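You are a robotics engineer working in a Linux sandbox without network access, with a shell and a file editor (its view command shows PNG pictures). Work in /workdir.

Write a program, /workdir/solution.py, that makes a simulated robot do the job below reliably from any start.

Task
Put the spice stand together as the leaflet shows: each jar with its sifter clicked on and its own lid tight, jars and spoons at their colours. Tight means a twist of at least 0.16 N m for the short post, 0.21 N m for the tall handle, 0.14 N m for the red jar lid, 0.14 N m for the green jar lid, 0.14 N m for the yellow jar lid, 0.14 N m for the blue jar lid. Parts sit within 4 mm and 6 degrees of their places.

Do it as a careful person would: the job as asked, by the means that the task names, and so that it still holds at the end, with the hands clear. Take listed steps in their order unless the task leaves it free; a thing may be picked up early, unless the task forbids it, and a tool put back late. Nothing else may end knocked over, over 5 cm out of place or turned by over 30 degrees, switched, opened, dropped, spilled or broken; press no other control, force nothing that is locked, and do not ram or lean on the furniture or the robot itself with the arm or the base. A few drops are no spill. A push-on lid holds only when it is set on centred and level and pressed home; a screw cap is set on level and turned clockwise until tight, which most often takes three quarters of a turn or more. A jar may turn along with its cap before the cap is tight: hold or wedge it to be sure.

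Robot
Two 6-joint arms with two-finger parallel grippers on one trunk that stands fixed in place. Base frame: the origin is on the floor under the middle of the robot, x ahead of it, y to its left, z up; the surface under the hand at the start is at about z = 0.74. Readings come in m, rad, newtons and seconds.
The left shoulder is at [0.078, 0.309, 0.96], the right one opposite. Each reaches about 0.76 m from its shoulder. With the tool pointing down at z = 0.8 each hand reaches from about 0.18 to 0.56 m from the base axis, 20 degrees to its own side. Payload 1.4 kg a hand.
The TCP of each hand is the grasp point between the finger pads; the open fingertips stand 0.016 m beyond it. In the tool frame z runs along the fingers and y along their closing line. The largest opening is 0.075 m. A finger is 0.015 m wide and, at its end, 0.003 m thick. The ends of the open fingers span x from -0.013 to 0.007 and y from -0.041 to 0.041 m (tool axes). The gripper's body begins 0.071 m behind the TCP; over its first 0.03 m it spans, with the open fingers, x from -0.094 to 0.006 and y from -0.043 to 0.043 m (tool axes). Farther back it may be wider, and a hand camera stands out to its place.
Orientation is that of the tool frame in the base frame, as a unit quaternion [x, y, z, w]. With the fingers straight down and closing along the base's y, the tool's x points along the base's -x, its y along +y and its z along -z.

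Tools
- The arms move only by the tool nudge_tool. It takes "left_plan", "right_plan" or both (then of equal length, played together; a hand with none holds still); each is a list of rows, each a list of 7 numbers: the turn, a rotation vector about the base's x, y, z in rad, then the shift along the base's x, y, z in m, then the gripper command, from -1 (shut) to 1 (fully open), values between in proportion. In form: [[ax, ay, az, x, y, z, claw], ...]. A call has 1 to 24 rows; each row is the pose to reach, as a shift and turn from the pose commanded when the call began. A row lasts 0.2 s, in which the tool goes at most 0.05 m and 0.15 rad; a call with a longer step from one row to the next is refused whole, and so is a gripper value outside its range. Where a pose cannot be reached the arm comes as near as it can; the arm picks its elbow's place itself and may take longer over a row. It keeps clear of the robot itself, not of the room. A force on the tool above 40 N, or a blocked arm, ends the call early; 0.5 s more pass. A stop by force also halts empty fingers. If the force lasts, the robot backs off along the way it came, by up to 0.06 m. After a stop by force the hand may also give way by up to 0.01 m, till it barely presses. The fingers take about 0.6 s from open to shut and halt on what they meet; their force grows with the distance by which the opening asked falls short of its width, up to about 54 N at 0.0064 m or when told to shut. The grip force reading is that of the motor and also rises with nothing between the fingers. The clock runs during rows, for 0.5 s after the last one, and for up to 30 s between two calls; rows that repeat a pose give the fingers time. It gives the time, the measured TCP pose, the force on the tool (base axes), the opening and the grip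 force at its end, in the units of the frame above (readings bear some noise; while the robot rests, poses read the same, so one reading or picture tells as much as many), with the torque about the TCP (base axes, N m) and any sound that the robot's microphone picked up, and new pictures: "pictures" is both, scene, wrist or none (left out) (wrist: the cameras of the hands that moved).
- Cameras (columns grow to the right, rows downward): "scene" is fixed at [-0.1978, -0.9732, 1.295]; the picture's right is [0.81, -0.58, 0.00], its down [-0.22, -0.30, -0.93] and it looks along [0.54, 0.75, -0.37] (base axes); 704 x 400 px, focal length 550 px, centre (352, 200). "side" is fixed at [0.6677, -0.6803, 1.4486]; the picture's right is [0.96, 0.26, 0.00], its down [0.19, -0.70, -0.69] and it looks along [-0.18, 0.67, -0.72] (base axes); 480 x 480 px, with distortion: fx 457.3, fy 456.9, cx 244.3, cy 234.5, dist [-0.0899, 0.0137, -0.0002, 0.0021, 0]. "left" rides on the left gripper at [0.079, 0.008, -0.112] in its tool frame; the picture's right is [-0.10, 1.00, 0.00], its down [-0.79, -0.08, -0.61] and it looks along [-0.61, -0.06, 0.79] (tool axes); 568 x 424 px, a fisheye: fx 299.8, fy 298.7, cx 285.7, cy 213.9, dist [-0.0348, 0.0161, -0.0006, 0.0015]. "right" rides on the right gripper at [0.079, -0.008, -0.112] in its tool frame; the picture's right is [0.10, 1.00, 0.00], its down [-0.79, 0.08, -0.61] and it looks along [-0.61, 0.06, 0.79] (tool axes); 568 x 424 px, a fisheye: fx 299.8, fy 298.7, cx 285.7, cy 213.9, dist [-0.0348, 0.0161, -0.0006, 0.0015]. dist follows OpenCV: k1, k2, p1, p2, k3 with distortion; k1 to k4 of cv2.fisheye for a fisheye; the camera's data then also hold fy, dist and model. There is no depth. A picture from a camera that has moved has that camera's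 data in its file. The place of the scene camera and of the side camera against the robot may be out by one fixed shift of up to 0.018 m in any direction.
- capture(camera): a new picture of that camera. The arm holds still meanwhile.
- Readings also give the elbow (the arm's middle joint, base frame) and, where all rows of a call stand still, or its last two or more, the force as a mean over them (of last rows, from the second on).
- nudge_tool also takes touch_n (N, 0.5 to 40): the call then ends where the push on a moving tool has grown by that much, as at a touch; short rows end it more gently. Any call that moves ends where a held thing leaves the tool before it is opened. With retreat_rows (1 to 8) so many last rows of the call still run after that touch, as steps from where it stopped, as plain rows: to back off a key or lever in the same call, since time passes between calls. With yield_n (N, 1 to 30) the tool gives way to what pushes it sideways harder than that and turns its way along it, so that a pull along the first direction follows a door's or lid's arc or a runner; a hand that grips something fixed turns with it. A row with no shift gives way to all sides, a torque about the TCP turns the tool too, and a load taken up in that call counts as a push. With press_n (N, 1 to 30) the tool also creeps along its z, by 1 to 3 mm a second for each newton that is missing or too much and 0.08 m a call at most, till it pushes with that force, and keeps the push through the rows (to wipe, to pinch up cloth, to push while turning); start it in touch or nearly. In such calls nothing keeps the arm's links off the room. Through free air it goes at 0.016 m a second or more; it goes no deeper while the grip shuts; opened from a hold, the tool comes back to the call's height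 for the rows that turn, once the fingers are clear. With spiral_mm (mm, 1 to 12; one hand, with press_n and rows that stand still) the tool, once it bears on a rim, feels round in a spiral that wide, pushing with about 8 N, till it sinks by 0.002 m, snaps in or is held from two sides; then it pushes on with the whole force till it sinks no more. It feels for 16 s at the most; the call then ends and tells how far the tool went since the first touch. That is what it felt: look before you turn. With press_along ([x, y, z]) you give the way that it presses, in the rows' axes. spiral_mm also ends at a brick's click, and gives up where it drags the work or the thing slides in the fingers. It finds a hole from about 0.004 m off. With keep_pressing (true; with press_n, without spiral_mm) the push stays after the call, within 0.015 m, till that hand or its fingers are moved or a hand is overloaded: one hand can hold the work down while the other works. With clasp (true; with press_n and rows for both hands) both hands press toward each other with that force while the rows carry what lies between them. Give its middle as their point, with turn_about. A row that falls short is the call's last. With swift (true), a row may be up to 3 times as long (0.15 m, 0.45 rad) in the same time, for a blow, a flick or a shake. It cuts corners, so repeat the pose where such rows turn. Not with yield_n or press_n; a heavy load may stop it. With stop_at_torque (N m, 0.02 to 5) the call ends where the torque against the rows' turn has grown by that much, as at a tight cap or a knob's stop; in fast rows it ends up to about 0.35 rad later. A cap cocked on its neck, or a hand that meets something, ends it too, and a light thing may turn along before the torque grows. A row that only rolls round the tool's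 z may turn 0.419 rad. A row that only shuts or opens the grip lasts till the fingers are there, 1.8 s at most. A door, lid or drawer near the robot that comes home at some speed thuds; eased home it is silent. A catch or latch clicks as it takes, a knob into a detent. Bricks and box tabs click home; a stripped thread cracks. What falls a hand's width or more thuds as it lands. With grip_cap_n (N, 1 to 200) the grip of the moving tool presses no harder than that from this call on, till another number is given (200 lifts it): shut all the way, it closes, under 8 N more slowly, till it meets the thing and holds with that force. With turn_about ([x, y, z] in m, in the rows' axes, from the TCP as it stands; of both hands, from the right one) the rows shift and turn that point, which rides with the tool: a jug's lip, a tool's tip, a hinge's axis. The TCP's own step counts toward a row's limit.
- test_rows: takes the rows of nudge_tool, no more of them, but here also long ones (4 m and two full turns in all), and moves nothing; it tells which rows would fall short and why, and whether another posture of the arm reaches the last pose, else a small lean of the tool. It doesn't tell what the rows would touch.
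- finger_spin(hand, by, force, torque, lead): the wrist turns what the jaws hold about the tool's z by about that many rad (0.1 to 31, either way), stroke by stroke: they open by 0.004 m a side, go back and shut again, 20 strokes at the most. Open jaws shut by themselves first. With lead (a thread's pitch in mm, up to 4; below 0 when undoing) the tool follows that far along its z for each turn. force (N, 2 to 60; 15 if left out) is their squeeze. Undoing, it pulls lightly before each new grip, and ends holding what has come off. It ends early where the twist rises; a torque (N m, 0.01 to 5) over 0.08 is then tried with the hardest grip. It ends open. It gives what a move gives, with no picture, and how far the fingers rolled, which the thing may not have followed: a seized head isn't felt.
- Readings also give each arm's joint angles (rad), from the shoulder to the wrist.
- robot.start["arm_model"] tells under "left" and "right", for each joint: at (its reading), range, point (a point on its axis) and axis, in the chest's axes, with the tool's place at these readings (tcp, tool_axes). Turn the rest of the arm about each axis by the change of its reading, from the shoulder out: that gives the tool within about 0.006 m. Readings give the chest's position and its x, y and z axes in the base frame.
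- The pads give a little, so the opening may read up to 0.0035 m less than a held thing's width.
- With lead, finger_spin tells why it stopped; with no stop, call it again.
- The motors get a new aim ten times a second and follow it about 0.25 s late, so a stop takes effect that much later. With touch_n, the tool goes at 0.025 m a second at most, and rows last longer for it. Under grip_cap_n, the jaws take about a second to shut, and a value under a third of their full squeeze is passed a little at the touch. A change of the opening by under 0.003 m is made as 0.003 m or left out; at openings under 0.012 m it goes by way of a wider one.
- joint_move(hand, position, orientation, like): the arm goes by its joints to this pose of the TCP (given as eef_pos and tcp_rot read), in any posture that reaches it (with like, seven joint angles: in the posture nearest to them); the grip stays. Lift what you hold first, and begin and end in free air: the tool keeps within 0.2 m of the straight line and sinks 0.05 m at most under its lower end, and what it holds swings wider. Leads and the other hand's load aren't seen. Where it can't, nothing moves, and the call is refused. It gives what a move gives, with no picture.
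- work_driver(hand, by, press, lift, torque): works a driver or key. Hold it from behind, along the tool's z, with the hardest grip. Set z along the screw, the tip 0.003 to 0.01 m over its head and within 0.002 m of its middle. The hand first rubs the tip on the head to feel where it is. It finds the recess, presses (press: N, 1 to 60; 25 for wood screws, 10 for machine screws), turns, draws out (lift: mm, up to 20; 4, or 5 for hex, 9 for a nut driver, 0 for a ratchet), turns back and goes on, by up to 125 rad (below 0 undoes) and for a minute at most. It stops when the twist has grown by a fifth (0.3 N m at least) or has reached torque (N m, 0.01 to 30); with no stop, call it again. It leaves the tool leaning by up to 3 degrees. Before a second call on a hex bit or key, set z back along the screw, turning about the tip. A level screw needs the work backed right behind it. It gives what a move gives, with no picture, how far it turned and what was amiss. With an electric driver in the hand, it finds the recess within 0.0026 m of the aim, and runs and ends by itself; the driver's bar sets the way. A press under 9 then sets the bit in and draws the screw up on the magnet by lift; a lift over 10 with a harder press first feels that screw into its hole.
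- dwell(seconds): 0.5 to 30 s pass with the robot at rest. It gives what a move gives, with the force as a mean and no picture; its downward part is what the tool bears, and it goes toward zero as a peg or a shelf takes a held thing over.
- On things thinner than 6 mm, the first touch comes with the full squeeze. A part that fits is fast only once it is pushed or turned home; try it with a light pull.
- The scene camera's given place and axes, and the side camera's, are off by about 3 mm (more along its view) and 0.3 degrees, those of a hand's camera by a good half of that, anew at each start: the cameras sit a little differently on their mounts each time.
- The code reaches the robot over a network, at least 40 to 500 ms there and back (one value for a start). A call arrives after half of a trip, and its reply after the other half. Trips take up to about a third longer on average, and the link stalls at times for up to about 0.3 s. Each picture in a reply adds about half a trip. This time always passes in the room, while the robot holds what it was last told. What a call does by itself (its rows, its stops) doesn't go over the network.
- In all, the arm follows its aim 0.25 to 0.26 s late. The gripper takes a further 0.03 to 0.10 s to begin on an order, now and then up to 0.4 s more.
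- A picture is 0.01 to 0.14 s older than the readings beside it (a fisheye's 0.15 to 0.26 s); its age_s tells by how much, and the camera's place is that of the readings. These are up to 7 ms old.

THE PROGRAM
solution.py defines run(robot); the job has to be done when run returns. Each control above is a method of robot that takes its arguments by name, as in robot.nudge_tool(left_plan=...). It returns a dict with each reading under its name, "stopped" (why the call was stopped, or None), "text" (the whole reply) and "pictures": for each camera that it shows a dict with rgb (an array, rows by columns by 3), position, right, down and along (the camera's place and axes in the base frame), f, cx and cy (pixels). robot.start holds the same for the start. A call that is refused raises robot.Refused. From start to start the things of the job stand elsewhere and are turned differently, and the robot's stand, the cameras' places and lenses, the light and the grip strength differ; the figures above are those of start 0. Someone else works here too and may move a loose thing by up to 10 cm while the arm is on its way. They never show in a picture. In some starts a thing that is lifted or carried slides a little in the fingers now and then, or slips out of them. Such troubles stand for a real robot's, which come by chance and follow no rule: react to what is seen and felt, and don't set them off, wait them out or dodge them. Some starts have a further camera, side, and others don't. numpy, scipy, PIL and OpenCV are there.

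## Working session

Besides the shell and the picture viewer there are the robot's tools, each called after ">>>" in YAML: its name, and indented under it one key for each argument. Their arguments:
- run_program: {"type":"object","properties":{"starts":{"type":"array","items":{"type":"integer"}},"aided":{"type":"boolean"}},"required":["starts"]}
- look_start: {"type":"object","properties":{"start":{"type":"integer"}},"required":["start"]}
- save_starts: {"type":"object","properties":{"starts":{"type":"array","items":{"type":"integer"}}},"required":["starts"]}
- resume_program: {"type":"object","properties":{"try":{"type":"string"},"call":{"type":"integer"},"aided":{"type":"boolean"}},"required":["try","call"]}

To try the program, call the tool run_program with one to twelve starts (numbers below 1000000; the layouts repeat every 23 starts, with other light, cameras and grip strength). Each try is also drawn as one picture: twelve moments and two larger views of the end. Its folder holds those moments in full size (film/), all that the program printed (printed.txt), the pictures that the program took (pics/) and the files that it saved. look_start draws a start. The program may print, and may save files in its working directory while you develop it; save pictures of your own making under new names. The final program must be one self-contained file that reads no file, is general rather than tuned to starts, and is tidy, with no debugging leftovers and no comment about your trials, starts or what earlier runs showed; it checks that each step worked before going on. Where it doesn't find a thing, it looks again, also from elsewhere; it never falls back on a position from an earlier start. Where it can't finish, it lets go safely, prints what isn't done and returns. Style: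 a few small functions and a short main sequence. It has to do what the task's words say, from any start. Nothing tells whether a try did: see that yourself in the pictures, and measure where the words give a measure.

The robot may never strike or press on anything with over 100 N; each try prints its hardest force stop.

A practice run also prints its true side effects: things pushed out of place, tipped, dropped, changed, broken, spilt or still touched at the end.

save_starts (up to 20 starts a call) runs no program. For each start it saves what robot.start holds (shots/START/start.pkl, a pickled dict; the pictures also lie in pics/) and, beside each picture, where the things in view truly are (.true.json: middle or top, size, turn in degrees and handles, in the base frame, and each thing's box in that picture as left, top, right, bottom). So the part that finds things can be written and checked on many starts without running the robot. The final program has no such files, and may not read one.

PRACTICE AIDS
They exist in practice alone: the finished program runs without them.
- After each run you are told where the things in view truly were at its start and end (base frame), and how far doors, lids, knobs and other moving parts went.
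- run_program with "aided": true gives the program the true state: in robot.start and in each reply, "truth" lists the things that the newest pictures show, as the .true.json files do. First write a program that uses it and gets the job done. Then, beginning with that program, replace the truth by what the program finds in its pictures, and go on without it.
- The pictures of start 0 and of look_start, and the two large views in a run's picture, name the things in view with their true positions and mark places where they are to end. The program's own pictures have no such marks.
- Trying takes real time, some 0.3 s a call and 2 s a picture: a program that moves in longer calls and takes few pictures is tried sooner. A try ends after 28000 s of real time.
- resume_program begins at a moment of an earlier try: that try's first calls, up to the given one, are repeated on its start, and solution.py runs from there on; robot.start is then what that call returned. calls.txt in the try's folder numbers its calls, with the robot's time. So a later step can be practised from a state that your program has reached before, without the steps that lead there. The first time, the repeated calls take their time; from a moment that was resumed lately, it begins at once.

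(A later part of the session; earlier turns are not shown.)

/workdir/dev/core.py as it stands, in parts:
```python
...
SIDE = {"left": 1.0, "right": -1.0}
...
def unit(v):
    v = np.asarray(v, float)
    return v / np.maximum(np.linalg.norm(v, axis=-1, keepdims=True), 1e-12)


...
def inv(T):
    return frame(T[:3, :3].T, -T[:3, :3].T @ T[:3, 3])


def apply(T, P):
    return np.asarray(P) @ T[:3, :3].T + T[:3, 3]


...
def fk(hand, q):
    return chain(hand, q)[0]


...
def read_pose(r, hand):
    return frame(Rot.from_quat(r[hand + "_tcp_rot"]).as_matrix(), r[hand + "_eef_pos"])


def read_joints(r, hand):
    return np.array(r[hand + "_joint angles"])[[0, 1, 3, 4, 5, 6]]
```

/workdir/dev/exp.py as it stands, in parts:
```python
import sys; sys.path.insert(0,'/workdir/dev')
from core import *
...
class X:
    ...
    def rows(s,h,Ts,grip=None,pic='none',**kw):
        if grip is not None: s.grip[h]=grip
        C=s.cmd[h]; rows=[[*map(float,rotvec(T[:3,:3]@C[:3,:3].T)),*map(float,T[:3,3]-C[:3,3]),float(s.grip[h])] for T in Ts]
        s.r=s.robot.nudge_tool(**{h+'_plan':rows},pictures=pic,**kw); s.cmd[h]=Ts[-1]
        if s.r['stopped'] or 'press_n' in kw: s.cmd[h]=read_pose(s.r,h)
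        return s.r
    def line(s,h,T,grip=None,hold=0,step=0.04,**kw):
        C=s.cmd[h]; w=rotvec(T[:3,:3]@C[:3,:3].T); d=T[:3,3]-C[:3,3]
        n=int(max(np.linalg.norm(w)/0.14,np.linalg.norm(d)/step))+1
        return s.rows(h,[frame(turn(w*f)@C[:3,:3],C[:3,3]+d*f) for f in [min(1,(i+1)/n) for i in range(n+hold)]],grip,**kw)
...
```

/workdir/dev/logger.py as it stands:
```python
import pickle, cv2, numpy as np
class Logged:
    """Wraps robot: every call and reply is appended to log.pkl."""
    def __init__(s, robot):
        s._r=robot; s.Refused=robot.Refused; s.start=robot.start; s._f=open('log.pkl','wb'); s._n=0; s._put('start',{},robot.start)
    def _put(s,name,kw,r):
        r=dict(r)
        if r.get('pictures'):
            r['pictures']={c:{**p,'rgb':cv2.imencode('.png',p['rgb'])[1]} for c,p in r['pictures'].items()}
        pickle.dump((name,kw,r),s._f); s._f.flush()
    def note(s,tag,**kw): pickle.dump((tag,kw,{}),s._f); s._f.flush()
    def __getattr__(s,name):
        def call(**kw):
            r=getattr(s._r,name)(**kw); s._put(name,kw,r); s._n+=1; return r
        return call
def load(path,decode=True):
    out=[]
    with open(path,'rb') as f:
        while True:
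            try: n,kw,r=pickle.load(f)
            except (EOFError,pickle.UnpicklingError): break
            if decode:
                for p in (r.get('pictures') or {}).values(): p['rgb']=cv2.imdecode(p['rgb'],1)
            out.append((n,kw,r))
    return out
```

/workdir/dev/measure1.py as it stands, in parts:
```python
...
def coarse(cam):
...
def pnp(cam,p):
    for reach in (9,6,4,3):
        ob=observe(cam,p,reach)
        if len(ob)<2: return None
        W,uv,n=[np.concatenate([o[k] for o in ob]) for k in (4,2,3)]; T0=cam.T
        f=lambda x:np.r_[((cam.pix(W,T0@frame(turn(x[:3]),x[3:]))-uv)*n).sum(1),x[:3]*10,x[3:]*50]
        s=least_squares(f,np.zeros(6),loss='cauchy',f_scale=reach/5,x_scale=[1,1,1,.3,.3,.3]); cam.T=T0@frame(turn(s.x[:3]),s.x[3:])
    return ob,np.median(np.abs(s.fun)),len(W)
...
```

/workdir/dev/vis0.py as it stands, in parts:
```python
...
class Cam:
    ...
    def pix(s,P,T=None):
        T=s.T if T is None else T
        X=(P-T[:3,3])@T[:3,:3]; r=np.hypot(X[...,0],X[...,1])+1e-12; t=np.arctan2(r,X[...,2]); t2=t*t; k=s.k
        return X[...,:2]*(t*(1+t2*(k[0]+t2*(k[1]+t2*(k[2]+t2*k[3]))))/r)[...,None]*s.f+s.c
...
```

```bash
cd /workdir; stat -c '%y %n' runs/008_start0/solution.py runs/008_start0/log.pkl
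cd dev; python3 -c "
from logger import load
import cv2,numpy as np
L=load('../runs/008_start0/log.pkl')
ims=[r['pictures']['left']['rgb'][::-1,::-1,::-1] for n,kw,r in L if n=='capture']
g=lambda im:(255*(im/255.)**0.55).astype(np.uint8)
cv2.imwrite('../pics/a.png',np.vstack([np.hstack([g(i) for i in ims[r*3:r*3+3]]) for r in range(3)]))
"
```

```text
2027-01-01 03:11:16.456460677 +0000 runs/008_start0/solution.py
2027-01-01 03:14:43.180030377 +0000 runs/008_start0/log.pkl
```

View /workdir/pics/a.png

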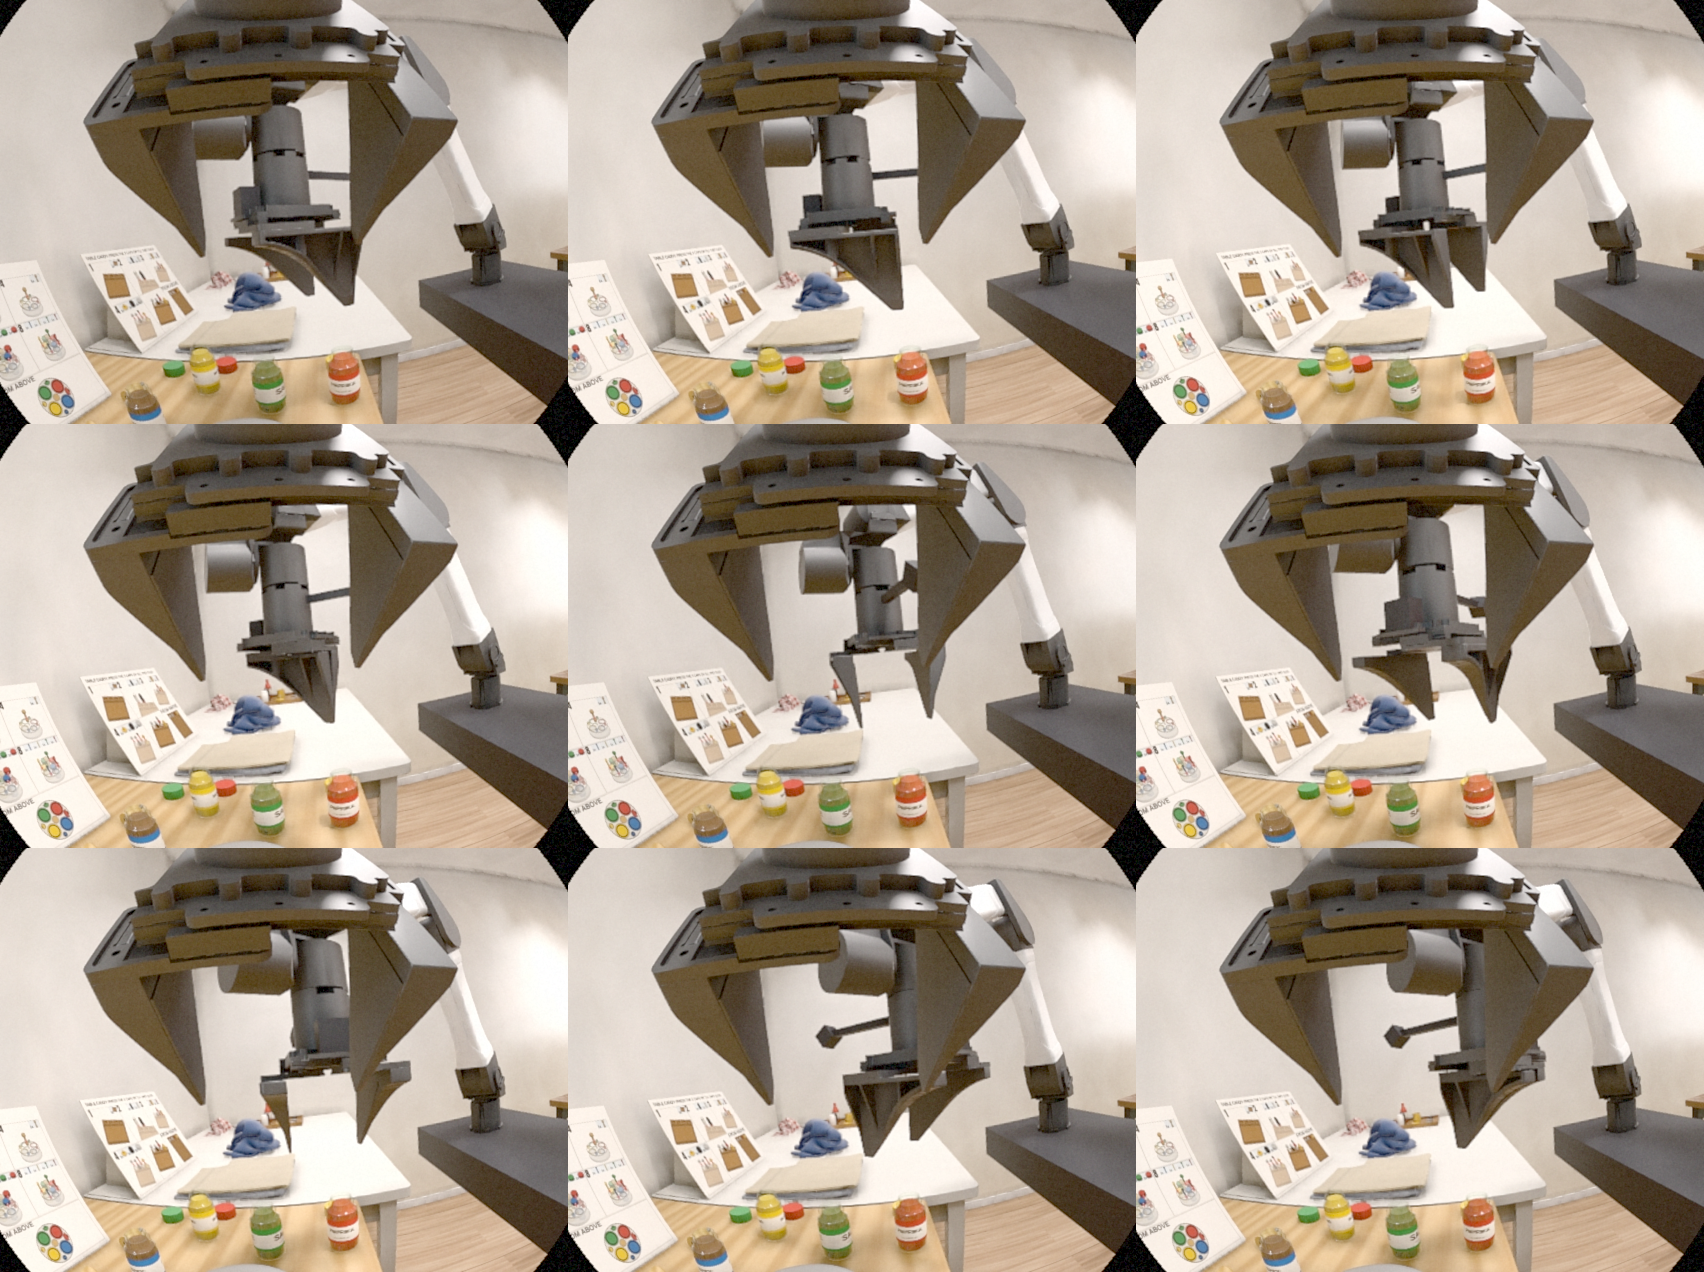

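```bash
cd /workdir/dev; cat > /tmp/t.py <<'E'
import sys; sys.path.insert(0,'/workdir/dev')
from vis0 import *
from logger import load
L=load('/workdir/runs/008_start0/log.pkl'); V=[]
for n,kw,r in L:
    if 'time_s' in r: last=r
    if n=='capture' or (n=='nudge_tool' and r.get('pictures')): V.append((last,r['pictures']))
off={'left':np.radians([0,1.2,.3,1.4,.65,-4.05]),'right':np.radians([-.38,1.0,.5,1.4,-1.4,-1.7])}
def rect(k,plane,val,lo,hi,sc=3600):
    rd,p=V[k]; cam=Cam(p['left']); T={h:fk(h,read_joints(rd,h)+off[h]) for h in SIDE}
    cam.T=T['left']@inv(read_pose(rd,'left'))@cam.T
    a,z=np.meshgrid(np.arange(lo,hi,1/sc),np.arange(-.21,.03,1/sc))
    P=np.stack([a,a*0+val,z] if plane=='y' else [a*0+val,a,z],-1); u=cam.pix(apply(T['right'],P)).astype(np.float32)
    im=cv2.remap((255*(cam.rgb[...,::-1]/255.)**.55).astype(np.uint8),u[...,0],u[...,1],cv2.INTER_CUBIC)
    for x in np.arange(-.2,.2,.02):
        c=int((x-lo)*sc); cv2.line(im,(c,0),(c,2000),(0,0,255) if abs(x)<1e-6 else (255,160,0),1); cv2.putText(im,'%d'%round(x*1000),(c+2,12),0,.4,(0,0,200))
        c=int((x+.21)*sc); cv2.line(im,(0,c),(2000,c),(0,0,255) if abs(x)<1e-6 else (255,160,0),1); cv2.putText(im,'%d'%round(x*1000),(2,c-2),0,.4,(0,0,200))
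    print(k,apply(inv(T['right']),cam.T[:3,3]))
    return im
cv2.imwrite('/workdir/pics/a.png',np.hstack([rect(1,'y',.04,-.13,.06),rect(4,'x',.0,-.08,.08),rect(8,'y',-.008,-.10,.11)]))
# own fingers, several gaps
ims=[cv2.resize((255*(V[k][1]['right']['rgb'][150:400,60:510,::-1]/255.)**.55).astype(np.uint8),None,fx=2,fy=2,interpolation=cv2.INTER_CUBIC) for k in (9,11)]
cv2.imwrite('/workdir/pics/b.png',np.hstack(ims))
E
python3 /tmp/t.py
```

```text
1 [ 0.00220007  0.32690744 -0.05892035]
4 [ 0.31450458  0.08551836 -0.05859479]
8 [-0.20558951 -0.25507364 -0.06139402]
```

View /workdir/pics/a.png

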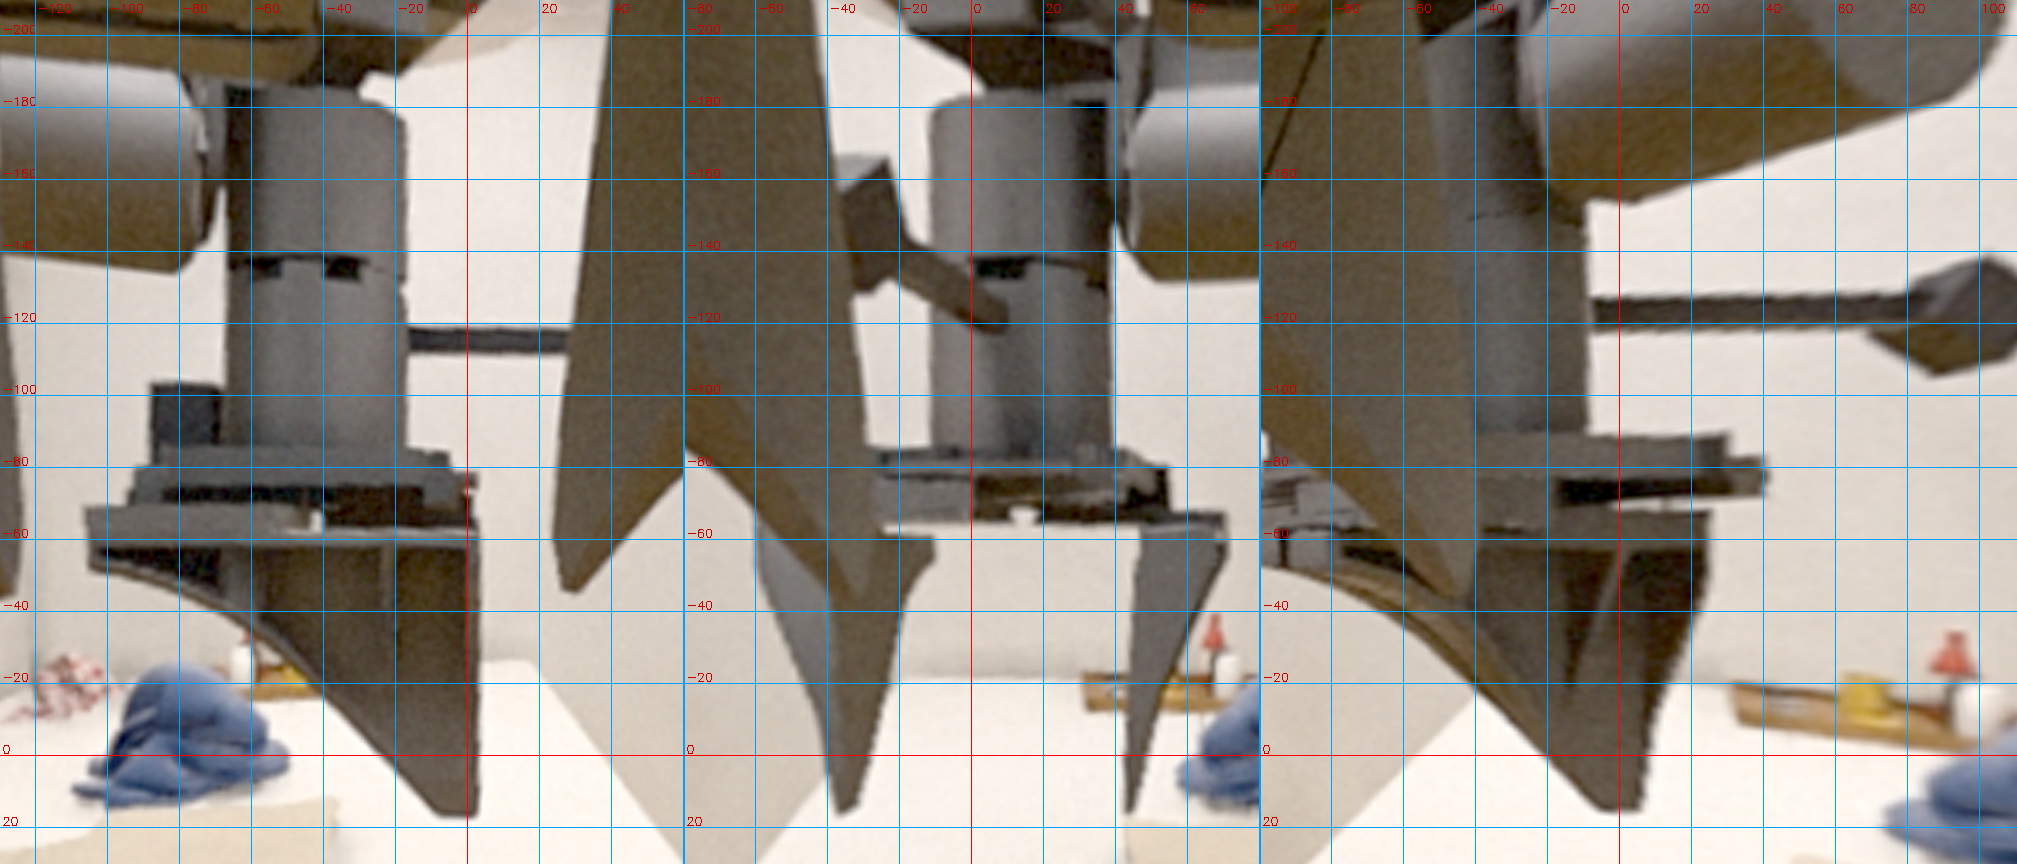

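```bash
cd /workdir
cd dev; cat > /tmp/t.py <<'E'
import sys; sys.path.insert(0,'/workdir/dev')
from measure1 import *
p=dict(P0,lid_r=.0225,base_h=.015,band0=.019,band1=.025,band2=.050,band3=.061,spice_z=.0808,spice_r=.0135,ring_o=.030,ring_i=.0253,sock_r=.0097)
for c in COL: p['hr_'+c]=.05; p['sr_'+c]=.067
D=pickle.load(open('D1.pkl','rb')); cams=[]
for d in D[::1]:
    c=Cam(d['pic']); c.T=d['T']; cams.append(c)
L=pickle.load(open('/workdir/runs/005_start0/log.pkl','rb'))
for h,r in L[1:]:
    if r['pictures'][h] is None: continue
    c=Cam(r['pictures'][h]); c.T=coarse(c); res=pnp(c,p)
    if res and res[1]<.4: cams.append(c)
def rect(cam,c,axis,w,h,sc=6000):
    axis=unit(axis); side=unit(np.cross(axis,cam.T[:3,3]-c))
    a,b=np.meshgrid(np.arange(-w,w,1/sc),np.arange(-h,h,1/sc)); u=cam.pix(c+a[...,None]*axis+b[...,None]*side).astype(np.float32)
    im=cv2.remap(cam.rgb[...,::-1],u[...,0],u[...,1],cv2.INTER_CUBIC)
    for x in np.arange(-.1,.1,.01):
        for y in np.arange(-.05,.05,.005): cv2.circle(im,(int((x+w)*sc),int((y+h)*sc)),1 if abs(x)>1e-6 and abs(y)>1e-6 else 2,(255,0,0),-1)
    return im
rows=[]
for c,ax in (([.728,-.205,.7535],[0,-1,0]),([.718,-.025,.753],[np.sin(.227),-np.cos(.227),.05]),([.369,.142,.746],[np.sin(-2.967),-np.cos(-2.967),0]),([.54,.166,.745],[np.sin(2.932),-np.cos(2.932),0]),([.476,-.197,.785],[0,0,1])):
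    c=np.array(c); sc=[]
    for cam in cams:
        u=cam.pix(c); d=cam.T[:3,3]-c; vis=(u[0]>60)&(u[0]<508)&(u[1]>25)&(u[1]<175)
        sc.append(vis*np.linalg.norm(np.cross(unit(d),unit(ax)))**2/np.linalg.norm(d))
    o=np.argsort(sc)[::-1]; k=[o[0],o[3]]; print(c,[sc[i] for i in k])
    ims=[]
    for i in k:
        if i<len(D): pnp(cams[i],p)
        ims.append(rect(cams[i],c,ax,.065,.027))
    rows.append(np.hstack(ims))
cv2.imwrite('/workdir/pics/a.png',np.vstack(rows))
E
python3 /tmp/t.py
```

```text
[ 0.728  -0.205   0.7535] [np.float64(2.8911206883136993), np.float64(2.7253662594384136)]
[ 0.718 -0.025  0.753] [np.float64(2.5011100425060198), np.float64(2.298203152128566)]
[0.369 0.142 0.746] [np.float64(5.203740445312072), np.float64(3.5007790506832652)]
[0.54  0.166 0.745] [np.float64(3.2677290245290282), np.float64(3.0885930868183418)]
[ 0.476 -0.197  0.785] [np.float64(2.0910101249026067), np.float64(2.0067102516671054)]
```

View /workdir/pics/a.png

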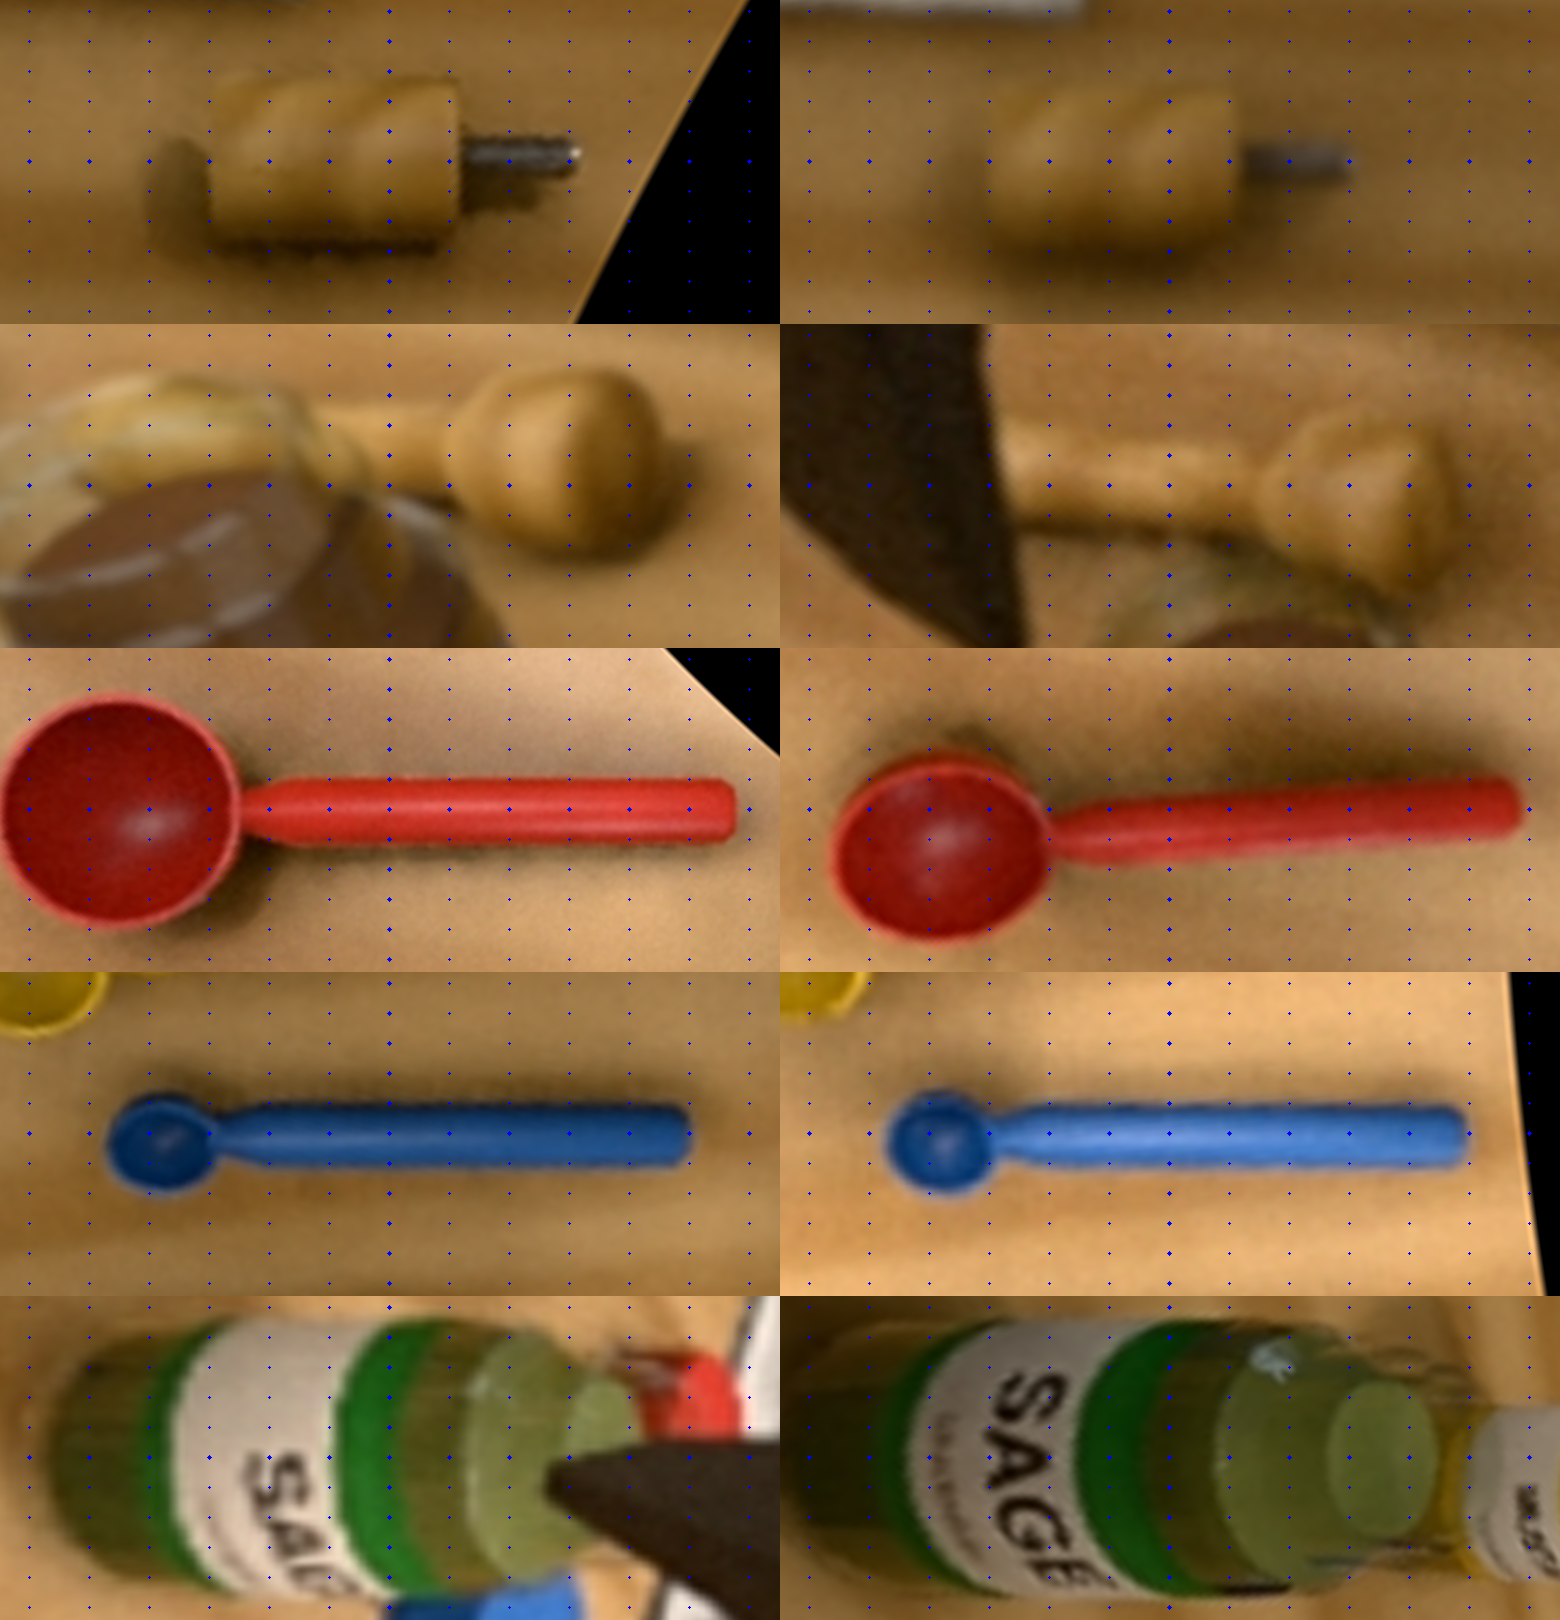

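```bash
cd /workdir; ls dev runs; cat dev/core.py; cat dev/logger.py; cat dev/exp.py
```

```text
dev:
D0.pkl
D1.pkl
__pycache__
core.py
exp.py
kin.py
logger.py
measure0.py
measure1.py
measure2.py
measure3.py
p1.pkl
vis0.py

runs:
003_start7
004_start0
005_start0
006_start0
006_start23
006_start46
007_start0
008_start0
import cv2
import numpy as np
from scipy.spatial.transform import Rotation as Rot

UP = np.array([0.0, 0.0, 1.0])
SIDE = {"left": 1.0, "right": -1.0}
LIMITS = np.array([[-2.58, 3.01], [-1.53, 2.05], [0.035, 3.05], [-1.535, 1.535], [0.035, 3.10], [-2.06, 2.06]])


def unit(v):
    v = np.asarray(v, float)
    return v / np.maximum(np.linalg.norm(v, axis=-1, keepdims=True), 1e-12)


def turn(v):
    return cv2.Rodrigues(np.asarray(v, float))[0]


def rotvec(R):
    return Rot.from_matrix(R).as_rotvec()


def frame(R=None, p=(0, 0, 0)):
    T = np.eye(4)
    T[:3, :3], T[:3, 3] = np.eye(3) if R is None else R, p
    return T


def inv(T):
    return frame(T[:3, :3].T, -T[:3, :3].T @ T[:3, 3])


def apply(T, P):
    return np.asarray(P) @ T[:3, :3].T + T[:3, 3]


def chain(hand, q):
    """Tool pose, and a point and the axis of each joint."""
    s = SIDE[hand]
    R = turn([0, 0, -s * q[0]])
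    base = np.array([0.06, 0.3 * s, 0.96])
    shoulder, n = base + 0.02 * R[:, 0], R[:, 1]
    R = R @ turn([0, q[1], 0])
    elbow = shoulder + 0.264 * R[:, 2]
    R = R @ turn([0, q[2] - np.pi / 2, 0])
    wrist = elbow + R @ [0.245, 0, 0.06]
    R = R @ turn([0, q[3] - np.pi / 2, 0])
    hub, swing = wrist - 0.074 * R[:, 2], s * R[:, 0]
    R = R @ turn([s * (q[4] - np.pi / 2), 0, 0]) @ turn([0, 0, s * q[5]]) @ np.diag([-1.0, 1, -1])
    tool = frame(R, hub + R @ [0.044, 0, 0.1663])
    return tool, np.array([base, shoulder, elbow, wrist, hub, hub]), np.array([-s * UP, n, n, n, swing, -s * R[:, 2]])


def fk(hand, q):
    return chain(hand, q)[0]


def jacobian(hand, q):
    tool, points, axes = chain(hand, q)
    return np.vstack([np.cross(axes, tool[:3, 3] - points).T, axes.T])


def ik(hand, T):
    """Joint angles for one or many tool poses, and how far (rad) they stay from any limit."""
    s = SIDE[hand]
    x, z = T[..., :3, 0], T[..., :3, 2]
    hub = T[..., :3, 3] - 0.044 * x - 0.1663 * z - [0.06, 0.3 * s, 0.96]
    az = np.arctan2(hub[..., 1], hub[..., 0])
    out = np.stack([np.cos(az), np.sin(az), 0 * az], -1)
    n = np.stack([-np.sin(az), np.cos(az), 0 * az], -1)
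    pitch = np.arctan2((z * out).sum(-1), -z[..., 2])
    swing = np.arcsin(np.clip((z * n).sum(-1), -1, 1))
    x0 = -np.cos(pitch)[..., None] * out - np.sin(pitch)[..., None] * UP
    roll = np.arctan2((np.cross(x0, x) * z).sum(-1), (x0 * x).sum(-1))
    r = np.hypot(hub[..., 0], hub[..., 1]) - 0.02 - 0.074 * np.sin(pitch)
    h = hub[..., 2] + 0.074 * np.cos(pitch)
    a, b, crook = 0.264, np.hypot(0.245, 0.06), np.arctan2(0.06, 0.245)
    c = (r * r + h * h - a * a - b * b) / (2 * a * b)
    bend = np.arccos(np.clip(c, -1, 1))
    q1 = np.arctan2(r, h) - np.arctan2(b * np.sin(bend), a + b * np.cos(bend))
    q = np.stack([-s * az, q1, bend + crook, np.pi - pitch - q1 - bend - crook, np.pi / 2 + s * swing, -s * roll], -1)
    spare = np.minimum(q - LIMITS[:, 0], LIMITS[:, 1] - q).min(-1)
    return q, np.minimum(spare, np.where(c < 1, 0.4 * bend, 1 - c))


def tool_pose(p, yaw=0.0, pitch=0.0, roll=0.0):
    """Tool at p, leaning by pitch from straight down toward the heading yaw."""
    return frame(turn([0, 0, yaw]) @ turn([0, -pitch, 0]) @ np.diag([-1.0, 1, -1]) @ turn([0, 0, roll]), p)


def read_pose(r, hand):
    return frame(Rot.from_quat(r[hand + "_tcp_rot"]).as_matrix(), r[hand + "_eef_pos"])


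def read_joints(r, hand):
    return np.array(r[hand + "_joint angles"])[[0, 1, 3, 4, 5, 6]]
import pickle, cv2, numpy as np
class Logged:
    """Wraps robot: every call and reply is appended to log.pkl."""
    def __init__(s, robot):
        s._r=robot; s.Refused=robot.Refused; s.start=robot.start; s._f=open('log.pkl','wb'); s._n=0; s._put('start',{},robot.start)
    def _put(s,name,kw,r):
        r=dict(r)
        if r.get('pictures'):
            r['pictures']={c:{**p,'rgb':cv2.imencode('.png',p['rgb'])[1]} for c,p in r['pictures'].items()}
        pickle.dump((name,kw,r),s._f); s._f.flush()
    def note(s,tag,**kw): pickle.dump((tag,kw,{}),s._f); s._f.flush()
    def __getattr__(s,name):
        def call(**kw):
            r=getattr(s._r,name)(**kw); s._put(name,kw,r); s._n+=1; return r
        return call
def load(path,decode=True):
    out=[]
    with open(path,'rb') as f:
        while True:
            try: n,kw,r=pickle.load(f)
            except (EOFError,pickle.UnpicklingError): break
            if decode:
                for p in (r.get('pictures') or {}).values(): p['rgb']=cv2.imdecode(p['rgb'],1)
            out.append((n,kw,r))
    return out
import sys; sys.path.insert(0,'/workdir/dev')
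from core import *
from logger import Logged
np.set_printoptions(precision=1,suppress=True,linewidth=190)
def fine_joints(r,h):
    q=read_joints(r,h); J=jacobian(h,q)[:3]; e=np.array(r[h+'_eef_pos'])-fk(h,q)[:3,3]
    return q+J.T@np.linalg.solve(J@J.T+0.15**2*np.eye(3),e)
class X:
    def __init__(s,robot): s.robot=Logged(robot); s.cmd={}; s.r=robot.start; s.grip={'left':1,'right':1}
    def jm(s,h,T):
        assert ik(h,T)[1]>0.02,(h,ik(h,T))
        s.r=s.robot.joint_move(hand=h,position=T[:3,3].tolist(),orientation=Rot.from_matrix(T[:3,:3]).as_quat().tolist()); s.cmd[h]=T; return s.r
    def rows(s,h,Ts,grip=None,pic='none',**kw):
        if grip is not None: s.grip[h]=grip
        C=s.cmd[h]; rows=[[*map(float,rotvec(T[:3,:3]@C[:3,:3].T)),*map(float,T[:3,3]-C[:3,3]),float(s.grip[h])] for T in Ts]
        s.r=s.robot.nudge_tool(**{h+'_plan':rows},pictures=pic,**kw); s.cmd[h]=Ts[-1]
        if s.r['stopped'] or 'press_n' in kw: s.cmd[h]=read_pose(s.r,h)
        return s.r
    def line(s,h,T,grip=None,hold=0,step=0.04,**kw):
        C=s.cmd[h]; w=rotvec(T[:3,:3]@C[:3,:3].T); d=T[:3,3]-C[:3,3]
        n=int(max(np.linalg.norm(w)/0.14,np.linalg.norm(d)/step))+1
        return s.rows(h,[frame(turn(w*f)@C[:3,:3],C[:3,3]+d*f) for f in [min(1,(i+1)/n) for i in range(n+hold)]],grip,**kw)
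    def q(s,h): return fine_joints(s.r,h)
    def brief(s,h,tag=''):
        r=s.r; print(tag,'t',r['time_s'],'stop',r['stopped'],'p',r[h+'_eef_pos'],'F',r[h+'_force'],'M',r[h+'_moment'],'gap',r[h+'_finger_gap'],r[h+'_grasp_force'],[l for l in r['text'].split('\n') if not l.startswith(('left_','right_','chest','time_s')) and 'joints allow' not in l])
```

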